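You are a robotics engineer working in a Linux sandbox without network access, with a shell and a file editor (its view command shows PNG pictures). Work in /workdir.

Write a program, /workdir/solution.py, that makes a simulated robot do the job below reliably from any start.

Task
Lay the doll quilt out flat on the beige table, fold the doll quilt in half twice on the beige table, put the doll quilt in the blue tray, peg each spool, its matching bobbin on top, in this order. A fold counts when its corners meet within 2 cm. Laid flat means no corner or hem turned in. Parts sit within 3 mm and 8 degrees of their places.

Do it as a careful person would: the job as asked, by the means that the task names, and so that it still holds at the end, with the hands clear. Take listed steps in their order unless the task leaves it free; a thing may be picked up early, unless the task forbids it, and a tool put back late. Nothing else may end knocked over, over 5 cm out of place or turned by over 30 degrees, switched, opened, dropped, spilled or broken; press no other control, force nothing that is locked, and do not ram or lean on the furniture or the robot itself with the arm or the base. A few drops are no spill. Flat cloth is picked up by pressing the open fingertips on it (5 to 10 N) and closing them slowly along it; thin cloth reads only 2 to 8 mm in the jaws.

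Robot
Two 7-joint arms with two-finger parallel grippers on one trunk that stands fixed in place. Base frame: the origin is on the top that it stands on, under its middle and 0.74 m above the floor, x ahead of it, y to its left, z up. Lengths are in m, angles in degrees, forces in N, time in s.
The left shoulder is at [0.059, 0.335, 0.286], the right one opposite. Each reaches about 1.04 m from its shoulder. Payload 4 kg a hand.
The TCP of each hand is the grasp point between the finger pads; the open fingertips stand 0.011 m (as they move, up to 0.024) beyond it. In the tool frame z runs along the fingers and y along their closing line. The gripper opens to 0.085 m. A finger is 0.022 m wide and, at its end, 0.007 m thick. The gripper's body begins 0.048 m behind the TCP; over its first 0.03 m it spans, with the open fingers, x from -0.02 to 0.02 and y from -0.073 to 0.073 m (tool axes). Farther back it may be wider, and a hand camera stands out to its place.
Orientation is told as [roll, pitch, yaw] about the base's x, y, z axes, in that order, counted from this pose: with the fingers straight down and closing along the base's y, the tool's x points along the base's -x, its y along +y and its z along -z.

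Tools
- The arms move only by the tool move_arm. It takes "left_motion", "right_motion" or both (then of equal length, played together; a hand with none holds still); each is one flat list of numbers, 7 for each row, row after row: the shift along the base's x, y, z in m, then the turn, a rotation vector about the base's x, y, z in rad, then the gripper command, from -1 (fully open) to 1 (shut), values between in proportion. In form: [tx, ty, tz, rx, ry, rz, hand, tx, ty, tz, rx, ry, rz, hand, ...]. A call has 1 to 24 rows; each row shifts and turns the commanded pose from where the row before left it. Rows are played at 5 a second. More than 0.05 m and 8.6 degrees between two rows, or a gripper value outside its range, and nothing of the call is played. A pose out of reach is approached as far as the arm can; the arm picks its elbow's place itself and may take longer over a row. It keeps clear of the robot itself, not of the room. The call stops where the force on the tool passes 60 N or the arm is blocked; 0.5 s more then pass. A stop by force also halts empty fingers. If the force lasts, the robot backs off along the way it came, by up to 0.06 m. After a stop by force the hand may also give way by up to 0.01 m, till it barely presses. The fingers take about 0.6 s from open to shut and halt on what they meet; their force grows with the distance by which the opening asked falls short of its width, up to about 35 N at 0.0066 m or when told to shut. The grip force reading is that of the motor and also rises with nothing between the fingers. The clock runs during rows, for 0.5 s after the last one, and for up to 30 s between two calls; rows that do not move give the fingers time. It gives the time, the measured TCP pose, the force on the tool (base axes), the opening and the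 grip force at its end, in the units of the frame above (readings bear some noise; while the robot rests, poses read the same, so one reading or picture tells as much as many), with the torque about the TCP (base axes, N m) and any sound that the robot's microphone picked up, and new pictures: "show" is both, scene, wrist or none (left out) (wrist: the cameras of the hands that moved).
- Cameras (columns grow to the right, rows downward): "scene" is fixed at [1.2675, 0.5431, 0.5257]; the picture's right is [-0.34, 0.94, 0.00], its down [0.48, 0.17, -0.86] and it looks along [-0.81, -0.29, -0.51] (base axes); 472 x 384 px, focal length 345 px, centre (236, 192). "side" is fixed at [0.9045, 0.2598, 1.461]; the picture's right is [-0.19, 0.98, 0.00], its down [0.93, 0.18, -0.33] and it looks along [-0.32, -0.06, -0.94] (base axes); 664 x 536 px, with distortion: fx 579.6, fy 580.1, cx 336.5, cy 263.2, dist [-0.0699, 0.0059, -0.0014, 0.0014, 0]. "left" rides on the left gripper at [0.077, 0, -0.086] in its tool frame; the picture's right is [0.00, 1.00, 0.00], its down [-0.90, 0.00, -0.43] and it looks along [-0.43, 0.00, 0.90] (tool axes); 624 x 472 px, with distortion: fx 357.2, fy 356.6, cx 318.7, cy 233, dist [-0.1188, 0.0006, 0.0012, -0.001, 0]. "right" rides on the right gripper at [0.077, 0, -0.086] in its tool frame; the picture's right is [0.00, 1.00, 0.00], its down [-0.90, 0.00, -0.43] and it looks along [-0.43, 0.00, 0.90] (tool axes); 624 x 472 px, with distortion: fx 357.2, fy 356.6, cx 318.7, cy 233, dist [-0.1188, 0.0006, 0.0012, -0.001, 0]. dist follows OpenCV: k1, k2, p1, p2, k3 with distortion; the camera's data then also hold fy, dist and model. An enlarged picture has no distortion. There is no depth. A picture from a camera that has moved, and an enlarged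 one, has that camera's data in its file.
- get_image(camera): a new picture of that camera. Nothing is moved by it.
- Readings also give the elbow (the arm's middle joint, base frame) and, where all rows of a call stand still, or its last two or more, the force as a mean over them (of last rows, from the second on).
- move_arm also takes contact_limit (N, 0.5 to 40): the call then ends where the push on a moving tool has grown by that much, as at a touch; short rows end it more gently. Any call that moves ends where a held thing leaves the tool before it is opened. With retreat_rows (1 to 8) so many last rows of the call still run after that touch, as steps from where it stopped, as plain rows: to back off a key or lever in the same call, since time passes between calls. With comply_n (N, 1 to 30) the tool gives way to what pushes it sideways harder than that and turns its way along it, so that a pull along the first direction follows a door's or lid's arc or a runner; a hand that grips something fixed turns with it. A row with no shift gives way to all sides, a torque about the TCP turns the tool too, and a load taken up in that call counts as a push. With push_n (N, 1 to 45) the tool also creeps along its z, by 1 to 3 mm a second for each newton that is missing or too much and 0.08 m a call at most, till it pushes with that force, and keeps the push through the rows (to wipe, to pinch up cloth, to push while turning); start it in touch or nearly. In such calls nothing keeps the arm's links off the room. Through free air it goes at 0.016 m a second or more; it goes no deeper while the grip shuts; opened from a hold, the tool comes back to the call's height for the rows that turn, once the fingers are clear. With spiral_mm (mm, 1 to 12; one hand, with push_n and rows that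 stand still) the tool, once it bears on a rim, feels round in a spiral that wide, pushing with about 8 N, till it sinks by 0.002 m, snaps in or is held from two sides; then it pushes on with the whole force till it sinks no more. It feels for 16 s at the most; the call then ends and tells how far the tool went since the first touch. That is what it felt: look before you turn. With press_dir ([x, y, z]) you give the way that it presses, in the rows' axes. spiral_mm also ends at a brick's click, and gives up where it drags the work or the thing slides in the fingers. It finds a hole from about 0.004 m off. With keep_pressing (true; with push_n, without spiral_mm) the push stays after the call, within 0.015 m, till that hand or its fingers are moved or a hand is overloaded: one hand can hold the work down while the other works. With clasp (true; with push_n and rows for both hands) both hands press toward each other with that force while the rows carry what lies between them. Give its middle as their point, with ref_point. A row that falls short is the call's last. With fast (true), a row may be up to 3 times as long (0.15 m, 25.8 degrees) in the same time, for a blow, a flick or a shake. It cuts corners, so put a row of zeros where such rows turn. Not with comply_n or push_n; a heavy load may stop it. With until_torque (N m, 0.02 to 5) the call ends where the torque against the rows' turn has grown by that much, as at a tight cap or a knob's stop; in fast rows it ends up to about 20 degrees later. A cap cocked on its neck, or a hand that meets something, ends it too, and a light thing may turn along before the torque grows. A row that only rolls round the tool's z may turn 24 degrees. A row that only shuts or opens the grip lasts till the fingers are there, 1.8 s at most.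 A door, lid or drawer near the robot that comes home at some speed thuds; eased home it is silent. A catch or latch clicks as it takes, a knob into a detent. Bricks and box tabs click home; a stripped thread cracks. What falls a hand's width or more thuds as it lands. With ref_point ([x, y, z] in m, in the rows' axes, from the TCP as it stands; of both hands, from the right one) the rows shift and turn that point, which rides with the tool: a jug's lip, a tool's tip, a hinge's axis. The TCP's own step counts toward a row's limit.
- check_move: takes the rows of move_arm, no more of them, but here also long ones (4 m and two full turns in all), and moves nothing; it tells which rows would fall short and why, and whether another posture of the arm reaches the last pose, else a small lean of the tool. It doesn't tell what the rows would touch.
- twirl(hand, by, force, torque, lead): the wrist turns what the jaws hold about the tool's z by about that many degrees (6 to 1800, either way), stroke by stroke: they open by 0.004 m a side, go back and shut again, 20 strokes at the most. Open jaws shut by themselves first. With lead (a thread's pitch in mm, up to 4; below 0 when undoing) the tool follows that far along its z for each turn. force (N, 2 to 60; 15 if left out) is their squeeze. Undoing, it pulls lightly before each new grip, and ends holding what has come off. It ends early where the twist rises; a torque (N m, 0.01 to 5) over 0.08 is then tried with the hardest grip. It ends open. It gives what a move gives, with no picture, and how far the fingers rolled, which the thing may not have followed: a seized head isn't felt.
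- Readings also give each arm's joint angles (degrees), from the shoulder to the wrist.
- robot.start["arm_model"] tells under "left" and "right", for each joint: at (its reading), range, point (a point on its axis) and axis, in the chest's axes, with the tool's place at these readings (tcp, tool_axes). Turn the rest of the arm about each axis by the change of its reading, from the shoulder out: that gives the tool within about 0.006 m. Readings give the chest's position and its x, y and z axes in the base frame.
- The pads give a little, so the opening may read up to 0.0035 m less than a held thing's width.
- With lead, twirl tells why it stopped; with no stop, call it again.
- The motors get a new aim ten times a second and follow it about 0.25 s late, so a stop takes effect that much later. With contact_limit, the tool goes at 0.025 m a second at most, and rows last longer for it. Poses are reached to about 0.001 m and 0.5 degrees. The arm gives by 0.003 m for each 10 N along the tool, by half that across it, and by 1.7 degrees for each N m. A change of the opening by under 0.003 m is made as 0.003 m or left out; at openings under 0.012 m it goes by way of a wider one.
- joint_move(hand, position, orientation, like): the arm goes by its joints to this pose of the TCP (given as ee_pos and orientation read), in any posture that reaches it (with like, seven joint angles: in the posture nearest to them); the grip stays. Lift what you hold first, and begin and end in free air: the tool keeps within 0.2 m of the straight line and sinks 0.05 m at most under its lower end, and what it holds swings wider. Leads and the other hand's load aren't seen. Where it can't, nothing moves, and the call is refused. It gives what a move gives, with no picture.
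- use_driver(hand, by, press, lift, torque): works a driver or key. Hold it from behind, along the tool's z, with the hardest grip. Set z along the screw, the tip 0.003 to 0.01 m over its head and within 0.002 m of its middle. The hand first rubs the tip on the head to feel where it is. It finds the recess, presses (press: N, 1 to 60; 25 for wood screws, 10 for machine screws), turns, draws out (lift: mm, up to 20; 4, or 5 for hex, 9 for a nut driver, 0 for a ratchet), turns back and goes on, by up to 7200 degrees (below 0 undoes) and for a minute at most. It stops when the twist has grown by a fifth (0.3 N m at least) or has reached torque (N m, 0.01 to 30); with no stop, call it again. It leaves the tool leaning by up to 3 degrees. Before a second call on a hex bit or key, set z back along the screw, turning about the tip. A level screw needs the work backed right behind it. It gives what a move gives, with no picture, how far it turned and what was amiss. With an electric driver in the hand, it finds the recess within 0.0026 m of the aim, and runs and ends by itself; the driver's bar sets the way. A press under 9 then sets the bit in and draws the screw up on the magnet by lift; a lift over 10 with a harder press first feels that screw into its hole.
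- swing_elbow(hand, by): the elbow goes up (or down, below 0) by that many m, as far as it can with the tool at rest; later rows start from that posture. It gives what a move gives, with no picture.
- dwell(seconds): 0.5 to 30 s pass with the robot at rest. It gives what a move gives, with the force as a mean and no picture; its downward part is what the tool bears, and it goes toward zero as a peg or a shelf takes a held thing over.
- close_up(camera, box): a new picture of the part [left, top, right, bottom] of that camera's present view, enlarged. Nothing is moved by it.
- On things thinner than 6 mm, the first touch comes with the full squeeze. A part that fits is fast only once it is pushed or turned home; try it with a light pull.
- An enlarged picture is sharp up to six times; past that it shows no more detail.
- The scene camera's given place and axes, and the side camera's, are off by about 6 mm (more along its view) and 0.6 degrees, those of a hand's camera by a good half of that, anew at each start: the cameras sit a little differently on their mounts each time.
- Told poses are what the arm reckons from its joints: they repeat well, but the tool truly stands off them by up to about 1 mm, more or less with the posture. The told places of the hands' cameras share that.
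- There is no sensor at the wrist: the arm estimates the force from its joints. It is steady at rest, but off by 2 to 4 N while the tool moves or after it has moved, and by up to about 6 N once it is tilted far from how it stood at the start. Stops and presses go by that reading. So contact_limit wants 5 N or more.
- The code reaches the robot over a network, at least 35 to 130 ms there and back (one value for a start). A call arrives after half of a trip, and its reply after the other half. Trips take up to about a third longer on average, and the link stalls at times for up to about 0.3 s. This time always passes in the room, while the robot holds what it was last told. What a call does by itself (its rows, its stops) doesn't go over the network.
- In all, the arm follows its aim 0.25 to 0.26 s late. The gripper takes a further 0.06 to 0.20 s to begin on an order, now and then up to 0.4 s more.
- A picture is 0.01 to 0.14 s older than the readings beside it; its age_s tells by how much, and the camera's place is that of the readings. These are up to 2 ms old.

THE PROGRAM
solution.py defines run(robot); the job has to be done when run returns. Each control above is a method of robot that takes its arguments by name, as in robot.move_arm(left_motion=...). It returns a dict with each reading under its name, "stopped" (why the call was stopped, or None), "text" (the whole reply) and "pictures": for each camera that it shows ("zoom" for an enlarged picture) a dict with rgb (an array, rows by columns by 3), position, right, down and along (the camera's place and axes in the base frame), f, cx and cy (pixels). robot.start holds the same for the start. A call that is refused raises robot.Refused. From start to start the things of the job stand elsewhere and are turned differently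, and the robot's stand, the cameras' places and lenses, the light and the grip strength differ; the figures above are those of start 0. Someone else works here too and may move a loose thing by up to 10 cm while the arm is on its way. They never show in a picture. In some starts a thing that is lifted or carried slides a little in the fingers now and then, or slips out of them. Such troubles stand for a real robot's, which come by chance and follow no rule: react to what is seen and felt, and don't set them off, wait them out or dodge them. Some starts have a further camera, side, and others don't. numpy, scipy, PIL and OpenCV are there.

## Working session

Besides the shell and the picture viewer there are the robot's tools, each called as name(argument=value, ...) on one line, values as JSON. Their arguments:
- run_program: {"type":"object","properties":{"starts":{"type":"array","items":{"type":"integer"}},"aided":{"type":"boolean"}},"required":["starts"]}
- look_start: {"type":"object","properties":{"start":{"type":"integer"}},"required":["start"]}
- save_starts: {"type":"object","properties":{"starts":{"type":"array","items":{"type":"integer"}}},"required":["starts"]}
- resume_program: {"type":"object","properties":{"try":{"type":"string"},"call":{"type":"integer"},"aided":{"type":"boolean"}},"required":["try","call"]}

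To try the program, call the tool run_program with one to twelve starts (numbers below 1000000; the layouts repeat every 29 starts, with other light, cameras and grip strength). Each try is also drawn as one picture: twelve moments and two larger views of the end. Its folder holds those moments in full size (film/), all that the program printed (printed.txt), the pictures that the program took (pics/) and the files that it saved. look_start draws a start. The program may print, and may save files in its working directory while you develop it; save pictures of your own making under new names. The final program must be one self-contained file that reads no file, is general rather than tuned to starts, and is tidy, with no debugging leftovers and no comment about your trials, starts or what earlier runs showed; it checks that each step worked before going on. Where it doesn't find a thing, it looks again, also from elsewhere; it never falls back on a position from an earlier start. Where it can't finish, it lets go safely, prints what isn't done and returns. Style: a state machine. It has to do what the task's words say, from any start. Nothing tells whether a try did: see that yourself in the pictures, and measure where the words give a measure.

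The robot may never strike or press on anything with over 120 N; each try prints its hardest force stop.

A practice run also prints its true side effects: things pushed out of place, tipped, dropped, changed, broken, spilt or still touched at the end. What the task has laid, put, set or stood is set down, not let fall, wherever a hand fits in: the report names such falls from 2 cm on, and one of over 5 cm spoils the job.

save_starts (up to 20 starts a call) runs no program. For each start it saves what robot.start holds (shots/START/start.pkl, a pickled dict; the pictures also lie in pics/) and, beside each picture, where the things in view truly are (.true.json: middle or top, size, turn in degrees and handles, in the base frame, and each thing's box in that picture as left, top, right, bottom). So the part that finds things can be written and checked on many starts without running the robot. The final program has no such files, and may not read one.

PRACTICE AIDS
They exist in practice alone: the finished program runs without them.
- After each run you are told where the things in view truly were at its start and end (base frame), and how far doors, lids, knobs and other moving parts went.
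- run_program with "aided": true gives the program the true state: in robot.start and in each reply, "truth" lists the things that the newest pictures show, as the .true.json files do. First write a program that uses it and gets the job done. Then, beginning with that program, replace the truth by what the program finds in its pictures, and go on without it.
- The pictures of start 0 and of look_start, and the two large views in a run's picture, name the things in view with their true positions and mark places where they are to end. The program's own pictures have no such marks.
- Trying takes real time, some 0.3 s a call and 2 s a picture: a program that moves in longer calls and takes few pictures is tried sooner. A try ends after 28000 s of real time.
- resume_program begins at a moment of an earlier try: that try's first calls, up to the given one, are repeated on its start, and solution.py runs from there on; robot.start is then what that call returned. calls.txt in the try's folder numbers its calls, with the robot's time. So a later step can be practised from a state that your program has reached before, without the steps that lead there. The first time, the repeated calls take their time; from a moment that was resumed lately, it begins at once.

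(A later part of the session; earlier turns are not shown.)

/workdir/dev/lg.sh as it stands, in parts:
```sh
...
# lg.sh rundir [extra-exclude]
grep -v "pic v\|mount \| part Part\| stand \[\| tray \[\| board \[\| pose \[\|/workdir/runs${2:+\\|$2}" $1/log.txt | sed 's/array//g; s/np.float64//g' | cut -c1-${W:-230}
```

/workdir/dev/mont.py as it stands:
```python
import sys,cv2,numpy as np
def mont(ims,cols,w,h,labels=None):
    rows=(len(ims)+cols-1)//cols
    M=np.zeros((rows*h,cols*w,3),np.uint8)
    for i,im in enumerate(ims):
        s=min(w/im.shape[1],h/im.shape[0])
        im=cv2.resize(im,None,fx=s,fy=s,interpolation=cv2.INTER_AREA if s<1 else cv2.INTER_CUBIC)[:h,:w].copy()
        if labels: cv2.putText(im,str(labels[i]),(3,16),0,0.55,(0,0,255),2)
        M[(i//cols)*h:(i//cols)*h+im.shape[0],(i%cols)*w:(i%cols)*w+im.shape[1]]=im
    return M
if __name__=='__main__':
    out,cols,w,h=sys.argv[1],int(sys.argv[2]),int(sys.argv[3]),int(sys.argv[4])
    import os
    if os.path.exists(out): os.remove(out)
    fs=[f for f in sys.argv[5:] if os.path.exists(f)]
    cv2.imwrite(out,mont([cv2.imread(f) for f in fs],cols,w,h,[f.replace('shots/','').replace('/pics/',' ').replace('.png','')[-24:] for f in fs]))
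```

```bash
cd /workdir && dev/fl.sh 082; for s in 53; do grep -v '^ *$' runs/082_start$s/printed.txt | cut -c1-260 | head -120; done
```

```text
082_start53: SURVEY@0 CLEAR@13 .26 T .40 L(.278,0.07,stretch) .33 L(.26,0.65,stretch) .31 D .27 L(.363,0.39,stretch) ELBOW ELBOW ELBOW <stopped in row 3 (left hand): the arm was blocked (upper arm> ELBOW <stopped in row 9 (left hand): the arm was blocked (upper arm> ELBOW ELBOW .40 L(.248,1.0,stretch) <the left hand falls short> ELBOW <stopped in row 9 (left hand): the arm was blocked (upper arm> ELBOW ELBOW .25 D ELBOW ELBOW <the left hand falls short> ELBOW <stopped in row 14 (left hand): the arm was blocked (upper ar> ELBOW <stopped in row 2 (left hand): the arm was blocked (upper arm> ELBOW ELBOW .17 D ELBOW ELBOW <the left hand falls short> ELBOW <stopped in row 14 (left hand): the arm was blocked (upper ar> ELBOW <stopped in row 2 (left hand): the arm was blocked (upper arm> ELBOW ELBOW .18 D ELBOW <the left hand falls short> ELBOW ELBOW ELBOW ELBOW .18 D ELBOW <the left hand falls short> ELBOW ELBOW ELBOW ELBOW .18 D ELBOW <the left hand falls short> ELBOW 434.5 END real 1271 calls 198
082_start54: SURVEY@0 CLEAR@6 .27 T .34 L(.26,1.0) .74 S .85 L(.326,1.0,lw,QT) .92 S .95 S .97F I c6/z7 .97F FOLD_ONCE@137 FOLD_TWICE@148 .48 [168x336 4] STOW@167 .24 [170x169 6] CHECK_TRAY@189 .24 [175x174 14] PEG@192 352.9 END real 979 calls 192
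082_start55: SURVEY@0 CLEAR@7 .26 T .54 L(.308,1.0) <stopped in row 3 (left hand): the held thing left the tool; > .21 D .37 L(.235,1.0,stretch) .71 S .80 L(.308,0.88,lw,over,QT) .82 L(.329,1.0) .84 S .98F I c6/z9 .98F FOLD_ONCE@154 <stopped in row 2 (left hand): the held thing left the tool; > .92 .92 S .97 S .98F I c6/z9 .98F 397.2 END real 1081 calls 220
082_start56: SURVEY@0 CLEAR@9 .26 T ELBOW .38 L(.218,0.71) .60 L(.24,1.0) .66 L(.293,0.95) .64 L(.245,1.0) .72 S .86 L(.334,1.0) .76 S .77 L(.327,1.0) .80 S .80 L(.331,1.0) .81 S .98F I c2/z3 .99F FOLD_ONCE@253 FOLD_TWICE@264 .49 [167x339 5] STOW@283 .24 [169x170 10] CHECK_TRAY@306 .26 [175x174 11] PEG@309 553.0 END real 1682 calls 309
082_start58: SURVEY@0 CLEAR@6 .25 T .43 L(.248,1.0) .70 S .78 L(.303,1.0) .71 S .71 L(.285,1.0) .77 S .88 L(.328,1.0,lw,QT) .94 S .97 W .97 L(.314,1.0,over,TO) .77 L(.33,1.0) .91 S .98F I c5/z10 .98F FOLD_ONCE@230 FOLD_TWICE@241 .49 [168x336 6] STOW@260 .24 [171x167 17] CHECK_TRAY@282 .26 [172x175 22] PEG@285 556.7 END real 1622 calls 285
082_start59: SURVEY@0 CLEAR@7 .26 T .40 L(.276,1.0) .82 S .97F I c4/z3 .97F FOLD_ONCE@74 FOLD_TWICE@85 .49 [168x337 7] STOW@104 .24 [172x166 11] CHECK_TRAY@126 .26 [173x175 11] PEG@129 246.6 END real 696 calls 129
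082_start60: SURVEY@0 CLEAR@6 .29 T .44 L(.272,1.0) .72 S .85 L(.331,1.0,lw,QT) .94 S .96 W .96 L(.329,1.0,over,TO) .77 L(.325,1.0) .96F I c5/z5 .97F FOLD_ONCE@159 FOLD_TWICE@170 .49 [168x341 10] STOW@189 .25 [172x170 12] CHECK_TRAY@212 .25 [174x170 8] PEG@215 424.1 END real 1214 calls 215
082_start62: SURVEY@0 CLEAR@7 .30 T .48 L(.288,1.0) .75 S .87 L(.331,1.0,lw,QT) .92 S .96 W .96F I c8/z9 .96F FOLD_ONCE@128 FOLD_TWICE@139 .49 [168x340 10] STOW@158 .24 [175x168 10] CHECK_TRAY@180 .25 [178x170 20] PEG@183 350.9 END real 884 calls 183
082_start63: SURVEY@0 CLEAR@6 .28 T .37 L(.267,1.0) .76 S .89 L(.327,1.0) .83 S .98F I c6/z7 .98F FOLD_ONCE@101 FOLD_TWICE@112 .48 [168x340 9] STOW@131 .24 [170x167 16] CHECK_TRAY@154 .26 [174x174 13] PEG@157 302.8 END real 854 calls 157
082_start64: SURVEY@0 CLEAR@7 .28 T .49 L(.311,1.0) .83 S .96 I c4/z1 .96F FOLD_ONCE@89 <stopped in row 2 (left hand): the held thing left the tool; > .90 .90 S .96 S .97F I c4/z1 .97F 250.0 END real 589 calls 151
082_start66: SURVEY@0 CLEAR@7 <the teal bobbin isn't under the hand> .28 T .55 L(.277,1.0) .73 S .87 L(.332,1.0,lw,QT) .94 S .98F I c8/z4 .98F FOLD_ONCE@131 FOLD_TWICE@142 .49 [168x336 11] STOW@161 .24 [172x168 9] CHECK_TRAY@183 .26 [177x173 12] PEG@186 348.8 END real 928 calls 186
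082_start69: SURVEY@0 CLEAR@7 .27 T .31 L(.235,1.0) .82 S .95 I c5/z5 .95F FOLD_ONCE@85 FOLD_TWICE@96 .48 [168x338 10] STOW@115 .24 [169x167 12] CHECK_TRAY@138 .26 [175x174 14] PEG@141 271.7 END real 728 calls 141
lay the quilt out flat: stopped in row 3 (left hand): the arm was blocked (upper arm on something outside); the commanded pose is now the measured one
lay the quilt out flat: stopped in row 9 (left hand): the arm was blocked (upper arm on something outside); the commanded pose is now the measured one
lay the quilt out flat: the left hand falls short
lay the quilt out flat: stopped in row 9 (left hand): the arm was blocked (upper arm on something outside); the commanded pose is now the measured one
lay the quilt out flat: the left hand falls short
lay the quilt out flat: stopped in row 14 (left hand): the arm was blocked (upper arm on something outside); the commanded pose is now the measured one
lay the quilt out flat: stopped in row 2 (left hand): the arm was blocked (upper arm on something outside); the commanded pose is now the measured one
lay the quilt out flat: the left hand falls short
lay the quilt out flat: stopped in row 14 (left hand): the arm was blocked (upper arm on something outside); the commanded pose is now the measured one
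lay the quilt out flat: stopped in row 2 (left hand): the arm was blocked (upper arm on something outside); the commanded pose is now the measured one
lay the quilt out flat: the left hand falls short
lay the quilt out flat: the left hand falls short
lay the quilt out flat: the left hand falls short
Not done: lay the quilt out flat; fold the quilt in half; fold the quilt in half again; put the quilt in the tray; see that the quilt lies folded in the tray; peg the spools and bobbins; see that the spools and bobbins sit on their pegs
```

View /workdir/runs/082_start53/film.png

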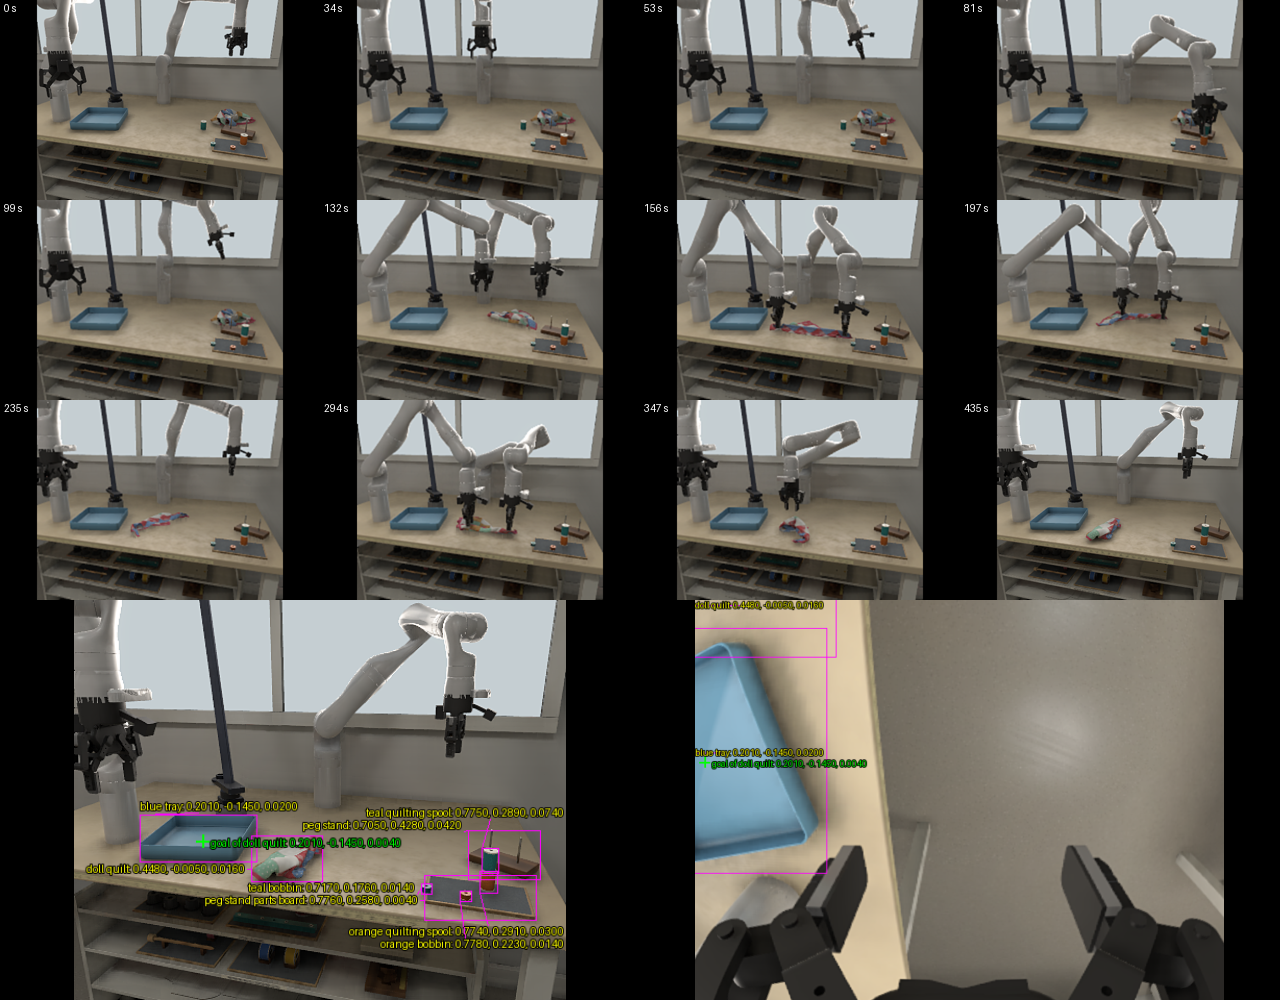

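```bash
cd /workdir && ls runs/082_start53 runs/082_start53/pics | head -40; cat dev/show.sh; cat dev/dbg.py
```

```text
runs/082_start53:
calls.txt
film
film.png
log.txt
pics
printed.txt
q022.jpg
q024.jpg
q028.jpg
q031.jpg
q034.jpg
q037.jpg
q040.jpg
q042.jpg
q044.jpg
q045.jpg
q046.jpg
solution.py
state_000.pkl
state_013.pkl
state_038.pkl
state_050.pkl
state_058.pkl
state_076.pkl
state_097.pkl
state_110.pkl
state_128.pkl
state_129.pkl
state_143.pkl
state_144.pkl
state_158.pkl
state_159.pkl
state_160.pkl
state_174.pkl
state_175.pkl
state_176.pkl
state_182.pkl
state_190.pkl
v001_left.pkl
#!/bin/bash
cd /workdir; d=$(ls -d runs/$1_*${2:+start$2} | head -1)
grep -E "==|quilt area|swung|open|out |MISHAP|TURN|TAKE|Trace|Error|shut|released|END" $d/log.txt | sed 's/gaps .0.0853, //; s/ open 0\.[0-9]* top/ top/' | cut -c1-170
python3 dev/mont.py /tmp/m.png 6 300 240 $(ls $d/s*.jpg 2>/dev/null | grep -v state) $d/q*.jpg


import pickle, time, traceback
PAR = {}
_LOG = open('log.txt', 'w'); _S = dict(n=0, truth=None, t=0, t0=time.time(), hard=0, calls=0)
def log(*a): print('%6.1f' % _S['t'], *a, file=_LOG, flush=True)
def keep(view, hand):
    _S['n'] += 1; name = 'v%03d_%s' % (_S['n'], hand)
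    pic = dict(view.picture); ok, png = cv2.imencode('.png', pic.pop('rgb')[..., ::-1]); open(name + '.png', 'wb').write(png.tobytes())
    pickle.dump((pic, view.tcp, view.tool, view.gap, view.mount, view.cast, _S['truth']), open(name + '.pkl', 'wb'))
    log('   pic', name)
def T(name):
    return (_S.get('all') or {}).get(name)
def true_top(key):
    t = T(key[0] + (' quilting spool' if key[1] == 'spool' else ' bobbin'))
    return t and (t['centre'][:2], t['foot_top_z'], t['tilt'])
def true_rect(name):
    t = T(name); return t and (t['centre'][:2], t['yaw'])
def true_over(self, part):
    if not _S.get('all'): return None
    s = T('peg stand'); t = true_top((part.colour, part.kind))
    pegs = peg_places(Rect(np.array(s['centre'][:2]), s['yaw'], STAND_SIZE))
    return min((np.round((np.array(t[0]) - p) * 1000, 1) for p in pegs), key=norm), t[1:]
def qtruth():
    q = T('doll quilt')
    if not q: return ''
    C = np.array(q['own_corners']); D = np.linalg.norm(C[:, None] - C[None], axis=-1)
    uv = [(int(round(c[:2] @ U * 1000)), int(round(c[:2] @ V * 1000)), int(round(c[2] * 1000))) for c in C]
    pairs = min(max(D[0, 1], D[2, 3]), max(D[0, 3], D[1, 2]))
    return 'Q %s open %.2f top %.3f pair %.0f all %.0f' % (uv, q['lies_open'], q['top_z'], pairs * 1000, D.max() * 1000)
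def mark(tag, arms):
    if _S.get('state') in (State.FOLD_ONCE, State.FOLD_TWICE, State.STOW) and T('doll quilt'):
        return log('  ', tag, 'gaps', [arms.gap(h) for h in HANDS], 'R', (arms.pos('right')[:2] @ np.c_[U, V] * 1000).round().tolist(), round(arms.pos('right')[2] * 1000), qtruth())
    log('  ', tag, 'j3', [round(arms.joints(h)[2]) for h in HANDS], 'gaps', [arms.gap(h) for h in HANDS], 'Fz', [arms.read[h + '_ft_force'][2] for h in HANDS], qtruth())
def enter(state):
    a = _S['job'].arms; _S['state'] = state
    log('== %s  real %.0f calls %d' % (state.name, time.time() - _S['t0'], _S['calls']), 'j3', [a.joints(h)[2] for h in HANDS], 'elbow v %.3f' % (np.array(a.read['left_elbow'][:2]) @ V))
    job = _S['job']; q = job.scene.quilt
    pickle.dump((state.name, job.eyes.mounts, job.eyes.cast, {k: (vars(v) if hasattr(v, '__dict__') else v) for k, v in vars(job.scene).items() if k in ('tray', 'stand', 'board')},
                 {k: vars(v) for k, v in job.scene.parts.items()}, job.scene.pegged, job.cloth.area and vars(job.cloth.area), job.arms.grip), open('state_%03d.pkl' % _S['calls'], 'wb'))
    if PAR.get('stop') and PAR['stop'](state): raise StopIteration
def show(q):
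    if q is None: return log('quilt None')
    log('quilt area %.3f flat %s box %s %.1f' % (q.area / QUILT_SIDE**2, q.flat, np.round(q.box.size, 4), q.box.angle),
        'hem %.2f' % q.is_hem.mean(), qtruth())
    st = _S.get('state'); eyes = _S['job'].eyes
    ks = {State.FOLD_TWICE: (0, 3), State.STOW: (0,)}.get(st, range(4) if q.share > 0.93 and PAR.get('zoom') else ())
    C = [q.corners[k] for k in ks]
    if st is State.CHECK_TRAY and T('doll quilt'): C = [q.corners[np.linalg.norm(q.corners - corners().mean(0), axis=1).argmin()]]
    n0 = _S['n']
    for c in C if PAR.get('zoom') else []:
        try: eyes.enlarge(at(c + 0.025 * unit(q.centre - c), 0.005), 0.055)
        except Exception as e: log('zoom failed', e)
    P = q.plan; im = np.ascontiguousarray(P.rgb[..., ::-1].clip(0, 255).astype(np.uint8))
    px = lambda p: tuple(np.round(P.pixel(p)).astype(int).tolist())
    for p in q.outline: cv2.circle(im, px(p), 0, (0, 0, 0), -1)
    for p in q.outline[q.is_hem]: cv2.circle(im, px(p), 1, (0, 255, 0), -1)
    for e in q.edges: cv2.line(im, px(e.points[0]), px(e.points[-1]), (255, 0, 0), 1)
    for c in (T('doll quilt') or {}).get('own_corners', []): cv2.drawMarker(im, px(np.array(c)), (0, 0, 255), 0, 9, 2)
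    c = np.array(px(q.centre)).clip(260, im.shape[0] - 260)
    cv2.imwrite('q%03d.jpg' % n0, im[c[1] - 260:c[1] + 260, c[0] - 260:c[0] + 260][::-1])
class Spy:
    def __init__(s, robot):
        s._r = robot; s.start = robot.start; s.Refused = robot.Refused; s.seen(robot.start)
    def seen(s, r):
        _S['t'] = r.get('time_s', _S['t'])
        if r.get('truth'):
            _S['truth'] = r['truth']; _S.setdefault('all', {}).update({t['name']: t for t in r['truth']})
    def __getattr__(s, name):
        def call(**k):
            r = getattr(s._r, name)(**k); s.seen(r); _S['calls'] += 1
            if 'left_elbow' in r and np.array(r['left_elbow'][:2]) @ V > 0.225: log('   ELBOW v %.3f' % (np.array(r['left_elbow'][:2]) @ V), r['left_ee_pos'], r['left_joint angles'])
            if r.get('stopped') and 'as much as was asked' not in r['stopped'] or 0: log('   STOP', r['stopped'][:150])
            return r
        return call
def start_no():
    import os, re
    m = re.search(r'start(\d+)', os.getcwd()); return int(m.group(1)) if m else -1
def go(robot, state=None, setup=None):
    job = _S['job'] = Job(Spy(robot))
    try:
        if setup: setup(job)
        job.run(*([state] if state else []))
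    except StopIteration: log('STOPPED by harness')
    except Exception: log(traceback.format_exc()); print(traceback.format_exc()[-600:])
    log('END real %.0f calls %d' % (time.time() - _S['t0'], _S['calls']), qtruth())
def restore(job, path):
    import glob
    name, mounts, cast, rects, parts, pegged, area, grip = pickle.load(open(glob.glob(path)[0], 'rb'))
    job.eyes.mounts, job.eyes.cast = mounts, cast
    for k, v in rects.items(): setattr(job.scene, k, v and Rect(**v))
    job.scene.parts = {k: Part(**v) for k, v in parts.items()}; job.scene.pegged = pegged
    job.cloth.area = area and Rect(**area); job.arms.grip = grip; job.scene.seen_from = {k: 0.45 for k in rects}
    return State[name]
def corners():
    return np.array(T('doll quilt')['own_corners'])[:, :2]
def run_no():
    import os, re
    m = re.search(r'(\d+)_start', os.getcwd()); return int(m.group(1)) if m else -1
def snap(tag, half=0.16):
    job = _S['job']; r = job.robot._r; P = _S.get('scenecam') or _S.setdefault('scenecam', r.get_image(camera='scene')['pictures']['scene'])
    c = np.array(T("doll quilt")["centre"]); c[2] = min(job.arms.pos(h)[2] for h in HANDS); c[2] = max(c[2] / 2, 0.02)
    d = c - np.array(P['position']); z = d @ P['along']; x, y = P['cx'] + P['f'] * (d @ P['right']) / z, P['cy'] + P['f'] * (d @ P['down']) / z; w = P['f'] * half / z
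    im = r.close_up(camera='scene', box=[int(x - w), int(y - w * 0.8), int(x + w), int(y + w * 0.8)])['pictures']['zoom']['rgb']
    _S['snaps'] = _S.get('snaps', 0) + 1; cv2.imwrite('s%02d_%s.jpg' % (_S['snaps'], tag), im[..., ::-1])
def rel(tag):
    a = _S['job'].arms; C = np.array(T('doll quilt')['own_corners']); L, R = a.pos('left'), a.pos('right')
    s = unit((L - R)[:2]); f = -across(s); m = (L + R) / 2
    D = np.linalg.norm(C[:, None] - C[None], axis=-1).max()
    log('REL %-8s' % tag, [(int((c - m)[:2] @ f * 1000), int((c - m)[:2] @ s * 1000), int(c[2] * 1000)) for c in C], 'all %.0f' % (D * 1000), 'top %.0f' % (T('doll quilt')['top_z'] * 1000), 'gaps', a.gap('left'), a.gap('right'))
def zoom(tag, hand, p, half=0.03):
    job = _S['job']; v = _S.get('zv' + hand)
    if v is None or norm(v.tcp - job.arms.pos(hand)) > 0.01: v = _S['zv' + hand] = job.eyes.look(hand)
    c = v.pixels(np.array(p)); w = half / norm(p - v.origin) * v.focal[0]
    im = job.robot._r.close_up(camera=hand, box=[int(max(c[0] - w, 0)), int(max(c[1] - w * 0.75, 0)), int(min(c[0] + w, 623)), int(min(c[1] + w * 0.75, 471))])['pictures']['zoom']['rgb']
    _S['snaps'] = _S.get('snaps', 0) + 1; cv2.imwrite('s%02d_%s.jpg' % (_S['snaps'], tag), im[..., ::-1])
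def resume(robot, name):
    job = _S['job'] = Job(Spy(robot)); _S['state'] = State.FOLD_TWICE
    run, call = name.split('@'); return job, restore(job, '/workdir/runs/%s/state_%03d.pkl' % (run, int(call)))
AFTER1 = {18: '053_start18@75', 23: '053_start23@88', 4: '053_start4@107', 5: '053_start5@107', 13: '053_start13@108', 7: '053_start7@125', 6: '053_start6@152', 3: '053_start3@155', 9: '053_start9@173'}
```

```bash
cd /workdir && cat src/a_core.py
```

```text
"""Lay out the doll quilt, fold it twice, put it in the tray, then peg the spools and bobbins.

Lengths are in metres and angles in degrees, in the robot's base frame. A hand's pose is its
TCP, a yaw, and a tilt: the level vector along which the fingers lean off straight down. The
hand's camera sits on the side opposite to the yaw's direction.
"""
from contextlib import suppress
from dataclasses import dataclass
from enum import Enum
from itertools import product, takewhile

import cv2
import numpy as np
from scipy import ndimage
from scipy.spatial import cKDTree
from scipy.spatial.transform import Rotation

HANDS = ("left", "right")
SHOULDER = {"left": np.array([0.06, 0.33, 0.286]), "right": np.array([0.06, -0.33, 0.286])}
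PARKING = {"left": np.array([0.46, 0.53, 0.25]), "right": np.array([0.46, -0.36, 0.25])}
ROOM_BEHIND = {"left": 0.025, "right": 0.1}
UPPER_ARM, FOREARM, WRIST_TO_TCP = 0.421, 0.314, 0.309
FULL_GAP = 0.085
CAMERA_IN_TOOL = np.array([0.077, 0.0, -0.086])
CAMERA_PITCH = 25.5
FINGER_OUTLINE = np.array([[0.0081, 0.050, 0.011], [0.0081, 0.043, 0.011],
                           [-0.0115, 0.043, 0.011], [-0.0115, 0.043, -0.015]])

# The table that carries the robot: U runs along it, V across it away from its front edge.
TABLE_YAW = 45.0
U = np.array([np.cos(np.radians(TABLE_YAW)), np.sin(np.radians(TABLE_YAW))])
V = np.array([-U[1], U[0]])
TABLE_U, TABLE_V = (-0.53, 0.89), (-0.464, 0.336)
FRONT_EDGE = -0.476
WALL_ROOM = 0.13
TABLE_RGB = np.array([198.0, 180.0, 143.0])


class Mishap(Exception):
    """A step went wrong; the hands let go and the step is tried afresh."""


# ---------------------------------------------------------------------------- geometry

def norm(v):
    return float(np.linalg.norm(v))


def unit(v):
    return np.asarray(v, float) / max(norm(v), 1e-9)


def heading(v):
    return float(np.degrees(np.arctan2(v[1], v[0])))


def along(angle):
    return np.array([np.cos(np.radians(angle)), np.sin(np.radians(angle))])


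def across(v):
    return np.array([-v[1], v[0]])


def wrap(angle):
    return (angle + 180.0) % 360.0 - 180.0


def at(xy, z):
    return np.array([xy[0], xy[1], z], float)


def on_table(points, margin=0.0):
    u, v = points[..., :2] @ U, points[..., :2] @ V
    return ((u > TABLE_U[0] + margin) & (u < TABLE_U[1] - margin)
            & (v > TABLE_V[0] + margin) & (v < TABLE_V[1] - margin))


@dataclass
class Rect:
    centre: np.ndarray
    angle: float
    size: tuple

    @property
    def axes(self):
        return np.array([along(self.angle), along(self.angle + 90)])

    def distance(self, points):
        """Distance of points from the outline, below zero inside."""
        over = abs((points[..., :2] - self.centre) @ self.axes.T) - np.array(self.size) / 2
        return np.linalg.norm(np.maximum(over, 0), axis=-1) + np.minimum(over.max(-1), 0)

    def grid(self, step):
        a, b = (np.linspace(-s / 2, s / 2, int(s / step) + 2) for s in self.size)
        return self.centre + np.stack(np.meshgrid(a, b), -1).reshape(-1, 2) @ self.axes

    def rim(self, step):
        points = self.grid(step)
        return points[self.distance(points) > -step / 4]


# ---------------------------------------------------------------------------- arms

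def tool_axes(yaw, tilt=(0.0, 0.0)):
    lean = Rotation.from_rotvec(np.radians([tilt[1], -tilt[0], 0.0]))
    return (lean * Rotation.from_euler("z", yaw, degrees=True)).as_matrix() @ np.diag([-1.0, 1.0, -1.0])


def attitude(axes):
    """The yaw and tilt that give these tool axes."""
    tilt = unit(axes[:2, 2]) * np.degrees(np.arccos(np.clip(-axes[2, 2], -1, 1)))
    return heading((tool_axes(0.0) @ tool_axes(0.0, tilt).T @ axes)[:, 1]) - 90, tilt


def leaning(yaw, lean):
    """The tilt that turns the hand about its closing line, bringing the camera over the tips."""
    return -lean * along(yaw)


def easy_yaw(hand, xy):
    """The yaw that leaves the last joint in the middle of its range."""
    return heading(np.asarray(xy)[:2] - SHOULDER[hand][:2]) + 180.0


def in_reach(hand, p, yaw, tilt):
    """Whether the arm takes this pose with its elbow up, room left in its joints, and clear of the wall."""
    fingers = tool_axes(yaw, tilt)[:, 2]
    wrist = p - WRIST_TO_TCP * fingers - SHOULDER[hand]
    far, out = norm(wrist), norm(wrist[:2])
    if not 0.27 < far < 0.712 or out < 0.2 or abs(wrap(yaw - easy_yaw(hand, p))) > 163:
        return False
    if max(p[:2] @ V, (SHOULDER[hand] + wrist)[:2] @ V) > TABLE_V[1] - WALL_ROOM:
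        return False
    slope = np.arctan2(wrist[2], out) - np.arccos((far**2 + FOREARM**2 - UPPER_ARM**2) / (2 * far * FOREARM))
    forearm = at(unit(wrist[:2]) * np.cos(slope), np.sin(slope))
    elbow_out = out - FOREARM * np.cos(slope)
    return bool(forearm @ fingers > np.cos(np.radians(106)) and elbow_out > -ROOM_BEHIND[hand])


def reaching_tilt(hand, p):
    """The least lean, away from the shoulder or toward it, that brings p within reach."""
    yaw = easy_yaw(hand, p)
    for lean in sorted(range(-30, 60), key=abs):
        if in_reach(hand, p, yaw, leaning(yaw, lean)):
            return leaning(yaw, lean)
    return leaning(yaw, 45.0)


def tip_reach(gap):
    """How far the fingertips stand beyond the TCP."""
    return float(np.interp(gap, [0.0, 0.04, 0.06, 0.08, FULL_GAP], [0.0245, 0.024, 0.0205, 0.014, 0.011]))


def hand_boxes(gap):
    """The hand as boxes (middle, half size) in the tool frame; the fingers come first."""
    tip, half = tip_reach(gap), gap / 2
    boxes = []
    for side in (-1, 1):
        boxes += [((0, side * (half + 0.004), tip - 0.007), (0.011, 0.004, 0.007)),
                  ((0, side * (half + 0.008), tip - 0.026), (0.011, 0.008, 0.012)),
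                  ((0, side * (half + 0.012), tip - 0.050), (0.018, 0.020, 0.012))]
    boxes += [((0, 0, -0.066), (0.02, 0.052 + half / 2, 0.018)),
              ((0, 0, -0.19), (0.045, 0.05, 0.11)),
              ((0.072, 0, -0.105), (0.028, 0.045, 0.022))]
    return np.array(boxes, float)


def clearance(p, axes, gap, points):
    """The least distance between the hand in this pose and any of the points."""
    if not len(points):
        return 1.0
    boxes = hand_boxes(gap)
    over = abs(((points - p) @ axes)[:, None] - boxes[:, 0]) - boxes[:, 1]
    return float((np.linalg.norm(np.maximum(over, 0), axis=-1) + np.minimum(over.max(-1), 0)).min())


def grip_command(gap):
    return float(np.clip(1 - 2 * gap / FULL_GAP, -1, 1))


class Arms:
    """Moves the two hands through way points and keeps their latest readings."""

    def __init__(self, robot):
        self.robot = robot
        self.read = robot.start
        self.grip = {h: grip_command(self.gap(h)) for h in HANDS}

    def pos(self, hand):
        return np.array(self.read[hand + "_ee_pos"], float)

    def axes(self, hand):
        turn = Rotation.from_euler("xyz", self.read[hand + "_orientation"], degrees=True)
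        return turn.as_matrix() @ tool_axes(0.0)

    def gap(self, hand):
        return self.read[hand + "_finger_gap"]

    def joints(self, hand):
        return self.read[hand + "_joint angles"]

    def pose(self, hand):
        """[x, y, z, yaw, tilt x, tilt y], the yaw counted as the last joint is wound."""
        p, (yaw, tilt) = self.pos(hand), attitude(self.axes(hand))
        wound = easy_yaw(hand, p) + self.joints(hand)[6] * (-1 if hand == "left" else 1)
        return np.array([*p, wound + wrap(yaw - wound), *tilt])

    def play(self, rows, may_stop=False, **options):
        """Plays rows for one hand or both; tells whether they were cut short."""
        for first in range(0, len(next(iter(rows.values()))), 24):
            part = {h: np.array(r[first:first + 24], float) for h, r in rows.items()}
            self.read = self.robot.move_arm(**{h + "_motion": r.ravel().tolist() for h, r in part.items()}, **options)
            self.grip.update({h: r[-1, 6] for h, r in part.items()})
            if self.read["stopped"]:
                if may_stop or "contact_limit" in options:
                    return True
                raise Mishap(self.read["stopped"])
        return False

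    def move(self, ways, step=0.045, **options):
        """Takes hands through way points: dicts with any of p, yaw, tilt and gap.

        What a way point leaves out stays as it is; the tilt "reach" is the least that serves.
        """
        if "left" in ways:
            self.mind_wall()
        now = {h: self.pose(h) for h in ways}
        axes = {h: self.axes(h) for h in ways}
        grip = dict(self.grip)
        rows = {h: [] for h in ways}
        for leg in zip(*ways.values()):
            change, count = {}, 1
            for hand, way in zip(ways, leg):
                p = np.array(way.get("p", now[hand][:3]), float)
                middle = easy_yaw(hand, p)
                yaw = middle + wrap(way["yaw"] - middle) if "yaw" in way else now[hand][3]
                tilt = way.get("tilt", now[hand][4:])
                tilt = reaching_tilt(hand, p) if isinstance(tilt, str) else tilt
                change[hand] = np.array([*p, yaw, *tilt]) - now[hand]
                if "gap" in way:
                    grip[hand] = grip_command(way["gap"])
                count = max(count, int(np.ceil(norm(change[hand][:3]) / step - 1e-6)),
                            int(np.ceil(norm(change[hand][3:]) / 7.7)))
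            for hand in ways:
                for _ in range(count):
                    now[hand] = now[hand] + change[hand] / count
                    turned = tool_axes(now[hand][3], now[hand][4:])
                    turn = Rotation.from_matrix(turned @ axes[hand].T).as_rotvec()
                    rows[hand].append([*change[hand][:3] / count, *turn, grip[hand]])
                    axes[hand] = turned
        stopped = self.play(rows, **options)
        for hand in ways:
            if not stopped and not options.get("may_stop") and norm(self.pos(hand) - now[hand][:3]) > 0.02:
                log('   SHORT', hand, self.pos(hand), now[hand].round(3), self.joints(hand), self.read['text'][:400])  #DBG
                raise Mishap("the %s hand falls short" % hand)
        return stopped

    def go(self, hand, *ways, **options):
        return self.move({hand: ways}, **options)

    def travel(self, hand, p, yaw, tilt, height=0.15, **way):
        """Goes to a pose by rising first, swinging round the shoulder no lower than height, then sinking."""
        start, ways = self.pose(hand), []
        if norm(start[:2] - p[:2]) > 0.02 and start[2] < height - 0.01:
            start[2] = height
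            ways.append(dict(p=start[:3]))
        middle = easy_yaw(hand, p)
        end = np.array([*p[:2], max(p[2], height), middle + wrap(yaw - middle), *tilt])
        radii = [norm(q[:2] - SHOULDER[hand][:2]) for q in (start, end)]
        for t in np.linspace(0, 1, 2 + int(abs(middle - easy_yaw(hand, start)) / 20))[1:]:
            q = start + t * (end - start)
            q[:2] = SHOULDER[hand][:2] + unit(q[:2] - SHOULDER[hand][:2]) * np.interp(t, [0, 1], radii)
            ways.append(dict(p=q[:3], yaw=q[3], tilt=q[4:], **way))
        if p[2] < height:
            ways.append(dict(p=p))
        self.go(hand, *ways)

    def park(self, hand):
        """Takes a hand out of the other one's way and out of its pictures."""
        p = PARKING[hand]
        if norm(self.pos(hand) - p) > 0.08:
            self.travel(hand, p, TABLE_YAW + 180, (0.0, 0.0), gap=FULL_GAP)
        self.straighten(hand)

    def straighten(self, hand):
        """Brings the elbow back up over the line from shoulder to hand where it has strayed. For free air only."""
        joints, p = self.joints(hand), self.pos(hand)
        if abs(joints[2]) > 40:
            swing = heading(p - SHOULDER[hand]) * (-1 if hand == "left" else 1)
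            with suppress(self.robot.Refused):
                self.read = self.robot.joint_move(hand=hand, position=p.tolist(), orientation=self.read[hand + "_orientation"],
                                                  like=[swing, 20, 0, joints[3], 0, 60, joints[6]])
            log('straighten', hand, joints, self.joints(hand), (self.pos(hand) - p).round(4))  #DBG

    def mind_wall(self):
        """Swings the left elbow up, the hand at rest, where it has strayed toward the wall."""
        if self.joints("left")[2] < -30 and self.joints("left")[1] > 25 and np.array(self.read["left_elbow"][:2]) @ V > TABLE_V[1] - 1.5 * WALL_ROOM:
            before = self.joints("left"), self.pos("left"), self.read["left_elbow"]  #DBG
            with suppress(self.robot.Refused):
                self.read = self.robot.swing_elbow(hand="left", by=0.2)
            log('SWING', before[0], self.joints("left"), (self.pos("left") - before[1]).round(4), before[2], self.read["left_elbow"])  #DBG

    def set_gap(self, hands, gap):
        self.move({h: [dict(gap=gap)] * 3 for h in hands})
```

```bash
cd /workdir && cut -c1-230 runs/082_start53/log.txt | sed 's/np.float64//g' | head -150
```

```text
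   0.0 == SURVEY  real 0 calls 0 j3 [19.6, 67.2] elbow v 0.153
   2.9 straighten right [41.8, 31.8, 67.2, 94.1, -30.3, 74.6, -149.3] [13.9, 21.2, 20.8, 93.1, -8.2, 67.1, -171.2] [ 0.     -0.0004  0.    ]
   7.0 mount left [ 0.0001 -0.0002  0.0008]
   7.0    pic v001_left
   7.0 stand [0.6839 0.3616] 27.0 ([0.682, 0.363], 27.0)
   7.0 board [0.7758 0.2576] 42.0 None
   7.0 part Part(kind='bobbin', colour='teal', top=array([0.71768037, 0.17468832, 0.016     ]), lies_along=None) ([0.717, 0.176], [0.008, 0.02], 0)
   7.0 part Part(kind='bobbin', colour='orange', top=array([0.77968037, 0.22184271, 0.016     ]), lies_along=None) ([0.778, 0.223], [0.008, 0.02], 0)
  10.7 mount left [-0.0002 -0.0006  0.0013]
  10.7    pic v002_left
  16.8 mount left [-0.0006 -0.0006  0.0008]
  16.8    pic v003_left
  16.8 tray [ 0.2001 -0.1449] 147.0 ([0.201, -0.145], 57.0)
  16.8 part Part(kind='spool', colour='teal', top=array([0.55517755, 0.25502652, 0.048     ]), lies_along=None) ([0.559, 0.261], [0.0, 0.044], 0)
  23.2 mount left [ 0.0001 -0.0004  0.0008]
  23.2    pic v004_left
  28.0 mount left [ 0.0002 -0.0002  0.0012]
  28.0    pic v005_left
  28.0 stand [0.6847 0.362 ] 27.0 ([0.682, 0.363], 27.0)
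  28.0 board [0.7769 0.2582] 42.0 None
  33.7    pic v006_left
  33.7 == CLEAR  real 62 calls 13 j3 [-26.2, 20.9] elbow v 0.211
  33.7 area 0.4224264068711928 -0.18242640687119285 45.0
  38.5    pic v007_left
  38.5 stand [0.6828 0.3623] 26.0 ([0.682, 0.363], 27.0)
  38.5 board [0.7767 0.2583] 42.0 None
  42.0    pic v008_left
  47.3    pic v009_left
  47.3 tray [ 0.1998 -0.1471] 147.0 ([0.201, -0.145], 57.0)
  53.4    pic v010_left
  58.2    pic v011_left
  58.2 stand [0.6825 0.3609] 27.0 ([0.682, 0.363], 27.0)
  58.2 board [0.7768 0.2572] 42.0 None
  63.7    pic v012_left
  67.7    pic v013_left
  68.9    pic v014_left
  68.9 stand [0.6805 0.3603] 27.0 ([0.682, 0.363], 27.0)
  68.9 locate ('teal', 'spool') [0.5591 0.2603 0.0442] 0.0001 [None, None] ([0.559, 0.261], [0.0, 0.044], 0)
  68.9 pose [-2.60000e+01  1.72049e+02  1.00000e+01  4.90000e-02]
  71.3    pic v015_left
  71.3 pregrasp [ 0.0002 -0.0001  0.    ] 0.94
  76.1 closed 0.0281 [-0.      0.0003  0.0002] [ 0.0028  0.     -0.0106]
  76.1 pose [-2.60000e+01  1.76775e+02  1.00000e+01  1.00000e-02]
  83.2 == CLEAR  real 159 calls 38 j3 [-7.5, 20.9] elbow v -0.057
  83.2 area 0.4224264068711928 -0.18242640687119285 45.0
  85.4    pic v016_left
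  85.4 board [0.7757 0.2574] 42.0 None
  88.5    pic v017_left
  93.6    pic v018_left
  93.6 tray [ 0.2017 -0.1468] 147.0 ([0.201, -0.145], 57.0)
  99.0    pic v019_left
 103.9    pic v020_left
 103.9 board [0.7768 0.2589] 42.0 None
 108.4    pic v021_left
 108.4 == FLATTEN  real 207 calls 50 j3 [-3.1, 21.0] elbow v 0.215
 113.8    pic v022_left
 113.8 quilt area 0.265 flat False box [0.1719 0.2406] 1.0 hem 0.40 Q [(729, -121, 1), (651, -134, 1), (720, 74, 1), (848, -22, 6)] open 0.27 top 0.069 pair 160 all 226
 113.8 TOW [0.71665038 0.02678723] 0.0
 116.6    pic v023_left
 116.6 drift [-0.0026 -0.0044] 0.53
 119.1    touch j3 [13, 21] gaps [0.0296, 0.0851] Fz [3.8, -0.7] Q [(729, -121, 1), (651, -134, 1), (726, 76, 1), (848, -22, 5)] open 0.28 top 0.069 pair 156 all 226
 122.7    slid j3 [12, 21] gaps [0.0296, 0.0851] Fz [5.7, -0.7] Q [(643, -205, 1), (586, -152, 1), (411, -18, 11), (540, 88, 1)] open 0.40 top 0.048 pair 167 all 310
 123.6 == FLATTEN  real 251 calls 58 j3 [25.5, 21.0] elbow v 0.052
 125.6    pic v024_left
 125.6 quilt area 0.407 flat False box [0.3162 0.2446] 26.1 hem 0.41 Q [(643, -205, 1), (585, -153, 1), (389, -13, 13), (540, 88, 1)] open 0.42 top 0.048 pair 182 all 319
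 125.6 SPREAD 0.278 0.07   stretch [(0.629, -0.168, 0), (0.415, -0.086, 0)]
 133.5    pic v025_left
 133.5 drift [-0.0062 -0.0028] 0.31
 133.5    pic v026_right
 133.5 drift [-0.0032  0.0016] 0.05
 136.1    touch j3 [18, -26] gaps [0.0505, 0.0505] Fz [2.4, 2.0] Q [(644, -211, 1), (583, -153, 1), (392, -16, 20), (540, 88, 1)] open 0.43 top 0.047 pair 182 all 320
 138.3    closed j3 [17, -26] gaps [0.0118, 0.0046] Fz [8.8, 7.8] Q [(659, -175, 1), (581, -155, 1), (413, 0, 17), (540, 89, 1)] open 0.37 top 0.052 pair 156 all 303
 143.9    carried j3 [4, -32] gaps [0.003, 0.0019] Fz [2.1, 1.7] Q [(590, -27, 358), (474, -50, 219), (298, 30, 339), (385, 4, 177)] open 0.15 top 0.402 pair 186 all 298
 147.6 stretch 0.225 0.331
 147.6 room 0.0 -0.01
 152.1    carried j3 [3, -30] gaps [0.0019, 0.0019] Fz [1.7, 0.6] Q [(625, -223, 68), (392, -100, 1), (238, -157, 57), (391, -73, 5)] open 0.25 top 0.104 pair 272 all 393
 154.8    carried j3 [3, -26] gaps [0.0019, 0.0019] Fz [2.2, 1.9] Q [(629, -301, 4), (394, -176, 1), (231, -251, 2), (397, -154, 7)] open 0.32 top 0.037 pair 267 all 401
 160.4    released j3 [5, -35] gaps [0.0505, 0.0505] Fz [1.3, 0.3] Q [(617, -268, 3), (372, -194, 1), (217, -305, 3), (373, -172, 7)] open 0.35 top 0.032 pair 256 all 402
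 160.4 == FLATTEN  real 391 calls 76 j3 [5.0, -34.6] elbow v -0.076
 167.4 straighten right [24.6, 7.7, -41.0, 88.8, 14.8, 61.8, -23.7] [50.9, 5.3, -10.3, 89.5, 8.5, 60.8, -18.6] [-0.0001  0.0003  0.    ]
 167.4 mount right [ 0.004   0.0006 -0.0089]
 167.4    pic v027_right
 170.8 mount right [ 0.0038  0.0008 -0.0085]
 170.8    pic v028_right
 170.8 quilt area 0.334 flat False box [0.4118 0.1817] 56.8 hem 0.51 Q [(617, -268, 3), (372, -194, 1), (217, -305, 3), (373, -172, 7)] open 0.35 top 0.032 pair 256 all 402
 170.8 SPREAD 0.26 0.65   stretch [(0.58, -0.292, 0), (0.381, -0.219, 0)]
 176.6    pic v029_left
 176.6 drift [-0.0026 -0.0018] 0.25
 176.6    pic v030_right
 176.6 drift [0.0004 0.0004] 0.02
 179.4    touch j3 [0, 0] gaps [0.0505, 0.0505] Fz [0.7, 3.4] Q [(617, -269, 1), (372, -194, 0), (217, -305, 3), (373, -173, 9)] open 0.35 top 0.032 pair 257 all 402
 181.5    closed j3 [0, -1] gaps [0.0027, 0.003] Fz [7.9, 6.8] Q [(600, -320, 1), (359, -235, 0), (213, -296, 6), (358, -215, 1)] open 0.30 top 0.032 pair 256 all 388
 186.9    carried j3 [5, -4] gaps [0.0027, 0.003] Fz [3.3, 1.0] Q [(590, -346, 363), (330, -342, 355), (275, -404, 119), (326, -325, 354)] open 0.15 top 0.395 pair 260 all 402
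 188.8 stretch 0.208 0.24
 188.8 room 0.0 0
 193.3    carried j3 [4, -5] gaps [0.0027, 0.003] Fz [-0.2, -0.1] Q [(601, -156, 72), (317, -155, 64), (296, -376, 17), (318, -136, 60)] open 0.26 top 0.105 pair 284 all 381
 196.0    carried j3 [4, -5] gaps [0.0027, 0.0034] Fz [0.4, 5.3] Q [(600, -70, 4), (320, -69, 2), (255, -274, 18), (315, -52, 1)] open 0.28 top 0.037 pair 280 all 401
 202.3    released j3 [6, -6] gaps [0.0502, 0.0502] Fz [1.5, 0.8] Q [(599, -26, 3), (325, -37, 1), (243, -267, 17), (319, 2, 1)] open 0.35 top 0.031 pair 280 all 430
 202.3 == FLATTEN  real 552 calls 97 j3 [5.5, -5.7] elbow v 0.111
 206.0 mount right [ 0.0045  0.0008 -0.0093]
 206.0    pic v031_right
 206.0 quilt area 0.316 flat False box [0.4315 0.1885] 79.1 hem 0.51 Q [(599, -26, 3), (325, -37, 1), (243, -267, 17), (319, 2, 1)] open 0.35 top 0.031 pair 280 all 430
 206.0 DRAPE 0 0.563 -0.041
 214.2    pic v032_left
 214.2 drift [-0.0018 -0.0074] 0.25
 216.8    touch j3 [6, 20] gaps [0.0483, 0.0847] Fz [1.7, 2.2] Q [(600, -25, 3), (325, -37, 1), (243, -267, 17), (319, 2, 1)] open 0.35 top 0.031 pair 280 all 431
 218.9    closed j3 [6, 20] gaps [0.0027, 0.0847] Fz [6.8, 2.2] Q [(580, -28, 5), (326, -36, 1), (244, -268, 17), (320, 3, 1)] open 0.32 top 0.031 pair 262 all 413
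 223.4    hanging j3 [20, 20] gaps [0.0027, 0.0847] Fz [-0.6, 2.3] Q [(658, -22, 457), (645, 28, 251), (622, 91, 105), (650, 86, 264)] open 0.09 top 0.480 pair 212 all 371
 231.3    released j3 [5, 20] gaps [0.0505, 0.0847] Fz [2.0, 2.2] Q [(300, -376, 1), (392, -187, 1), (491, -59, 1), (412, -202, 5)] open 0.30 top 0.033 pair 208 all 370
 231.3 == FLATTEN  real 644 calls 110 j3 [5.1, 20.0] elbow v -0.070
 238.9 mount right [ 0.0042  0.0007 -0.009 ]
 238.9    pic v033_right
 242.8 mount right [ 0.0044  0.0006 -0.0095]
 242.8    pic v034_right
 242.8 quilt area 0.275 flat False box [0.1365 0.3808] 16.0 hem 0.24 Q [(300, -376, 1), (392, -187, 1), (491, -59, 1), (412, -202, 5)] open 0.30 top 0.033 pair 208 all 370
 242.8 SPREAD 0.363 0.39   stretch [(0.431, -0.057, 0), (0.257, -0.319, 0)]
 248.0    pic v035_left
 248.0 drift [ 0.0024 -0.0144] 0.64
 248.0    pic v036_right
 248.0 drift [-0.0004 -0.0016] 0.11
 250.6    touch j3 [24, 6] gaps [0.0505, 0.0502] Fz [2.6, 2.6] Q [(264, -399, 1), (392, -187, 1), (485, -64, 1), (412, -202, 5)] open 0.31 top 0.028 pair 247 all 401
 252.7    closed j3 [22, 5] gaps [0.0034, 0.0027] Fz [9.8, 12.2] Q [(267, -356, 5), (393, -185, 1), (445, -44, 9), (414, -200, 4)] open 0.27 top 0.024 pair 212 all 360
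 257.4    ELBOW v 0.266 [0.4196, 0.3878, 0.3901] [109.0, -28.3, 84.4, 85.3, 28.1, 97.0, -66.6]
 257.4    carried j3 [84, 11] gaps [0.0023, 0.0023] Fz [1.8, 1.0] Q [(218, -57, 339), (414, -28, 187), (610, -35, 344), (386, -45, 175)] open 0.16 top 0.388 pair 252 all 392
 259.9    ELBOW v 0.260 [0.4372, 0.4046, 0.3898] [112.3, -30.4, 88.0, 81.8, 30.3, 98.4, -64.7]
 259.9 stretch 0.314 0.364
 259.9 room 0.0 0
 261.0    ELBOW v 0.284 [0.4182, 0.4191, 0.3708] [105.3, -30.2, 84.6, 88.0, 30.2, 94.7, -63.9]
 261.0    STOP stopped in row 3 (left hand): the arm was blocked (upper arm on something outside); the commanded pose is now the measured one
 261.0 MISHAP stopped in row 3 (left hand): the arm was blocked (upper arm on something outside); the commanded pose is now the measured one
 267.6    released j3 [115, 13] gaps [0.0403, 0.0403] Fz [0.6, 1.0] Q [(179, -306, 1), (421, -149, 18), (631, -298, 10), (392, -160, 1)] open 0.42 top 0.023 pair 258 all 453
 267.6 == FLATTEN  real 777 calls 128 j3 [115.0, 13.3] elbow v 0.030
 270.0    ELBOW v 0.282 [0.4851, 0.492, 0.2433] [114.0, -43.7, 101.0, 91.0, 43.2, 81.6, -60.6]
 270.0    STOP stopped in row 9 (left hand): the arm was blocked (upper arm on something outside); the commanded pose is now the measured one
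 270.0 MISHAP stopped in row 9 (left hand): the arm was blocked (upper arm on something outside); the commanded pose is now the measured one
 270.0 == FLATTEN  real 781 calls 129 j3 [101.0, 13.2] elbow v 0.282
 271.3    ELBOW v 0.283 [0.4884, 0.4828, 0.2498] [113.8, -43.5, 99.6, 91.2, 42.8, 81.3, -59.3]
 271.3    STOP stopped (left hand): the arm was blocked (upper arm on something outside); the commanded pose is now the measured one
 271.3 straighten left [114.0, -43.7, 101.0, 91.0, 43.2, 81.6, -60.6] [113.8, -43.5, 99.6, 91.2, 42.8, 81.3, -59.3] [ 0.0033 -0.0092  0.0065]
 273.6    ELBOW v 0.282 [0.4884, 0.483, 0.2496] [113.7, -43.4, 99.7, 91.2, 42.8, 81.3, -59.5]
 273.6    pic v037_right
 273.6 quilt area 0.400 flat False box [0.4422 0.1836] 43.3 hem 0.55 Q [(179, -306, 1), (421, -149, 18), (631, -298, 10), (392, -160, 1)] open 0.42 top 0.023 pair 258 all 453
 273.6 SPREAD 0.248 1.0   stretch [(0.578, -0.327, -1), (0.429, -0.191, 1)]
 277.8    pic v038_left
 277.8 drift [-0.0044 -0.0002] 0.51
 277.8    pic v039_right
 277.8 drift [-0.0024  0.0004] 0.07
 280.5    touch j3 [115, 13] gaps [0.0505, 0.0505] Fz [2.7, 2.0] Q [(179, -306, 1), (422, -149, 17), (631, -298, 7), (392, -160, 1)] open 0.43 top 0.023 pair 258 all 453
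 282.9    closed j3 [115, 12] gaps [0.0076, 0.0027] Fz [6.1, 7.2] Q [(179, -306, 1), (407, -177, 16), (610, -344, 5), (370, -180, 12)] open 0.36 top 0.037 pair 264 all 433
 287.0    SHORT left [0.6099 0.1674 0.3886] [ 6.340e-01  1.500e-01  3.900e-01  2.250e+02  3.816e+00 -1.198e+00] [175.5, -53.3, 89.1, 37.8, 67.1, 117.5, -69.7] time_s: 287.0
```

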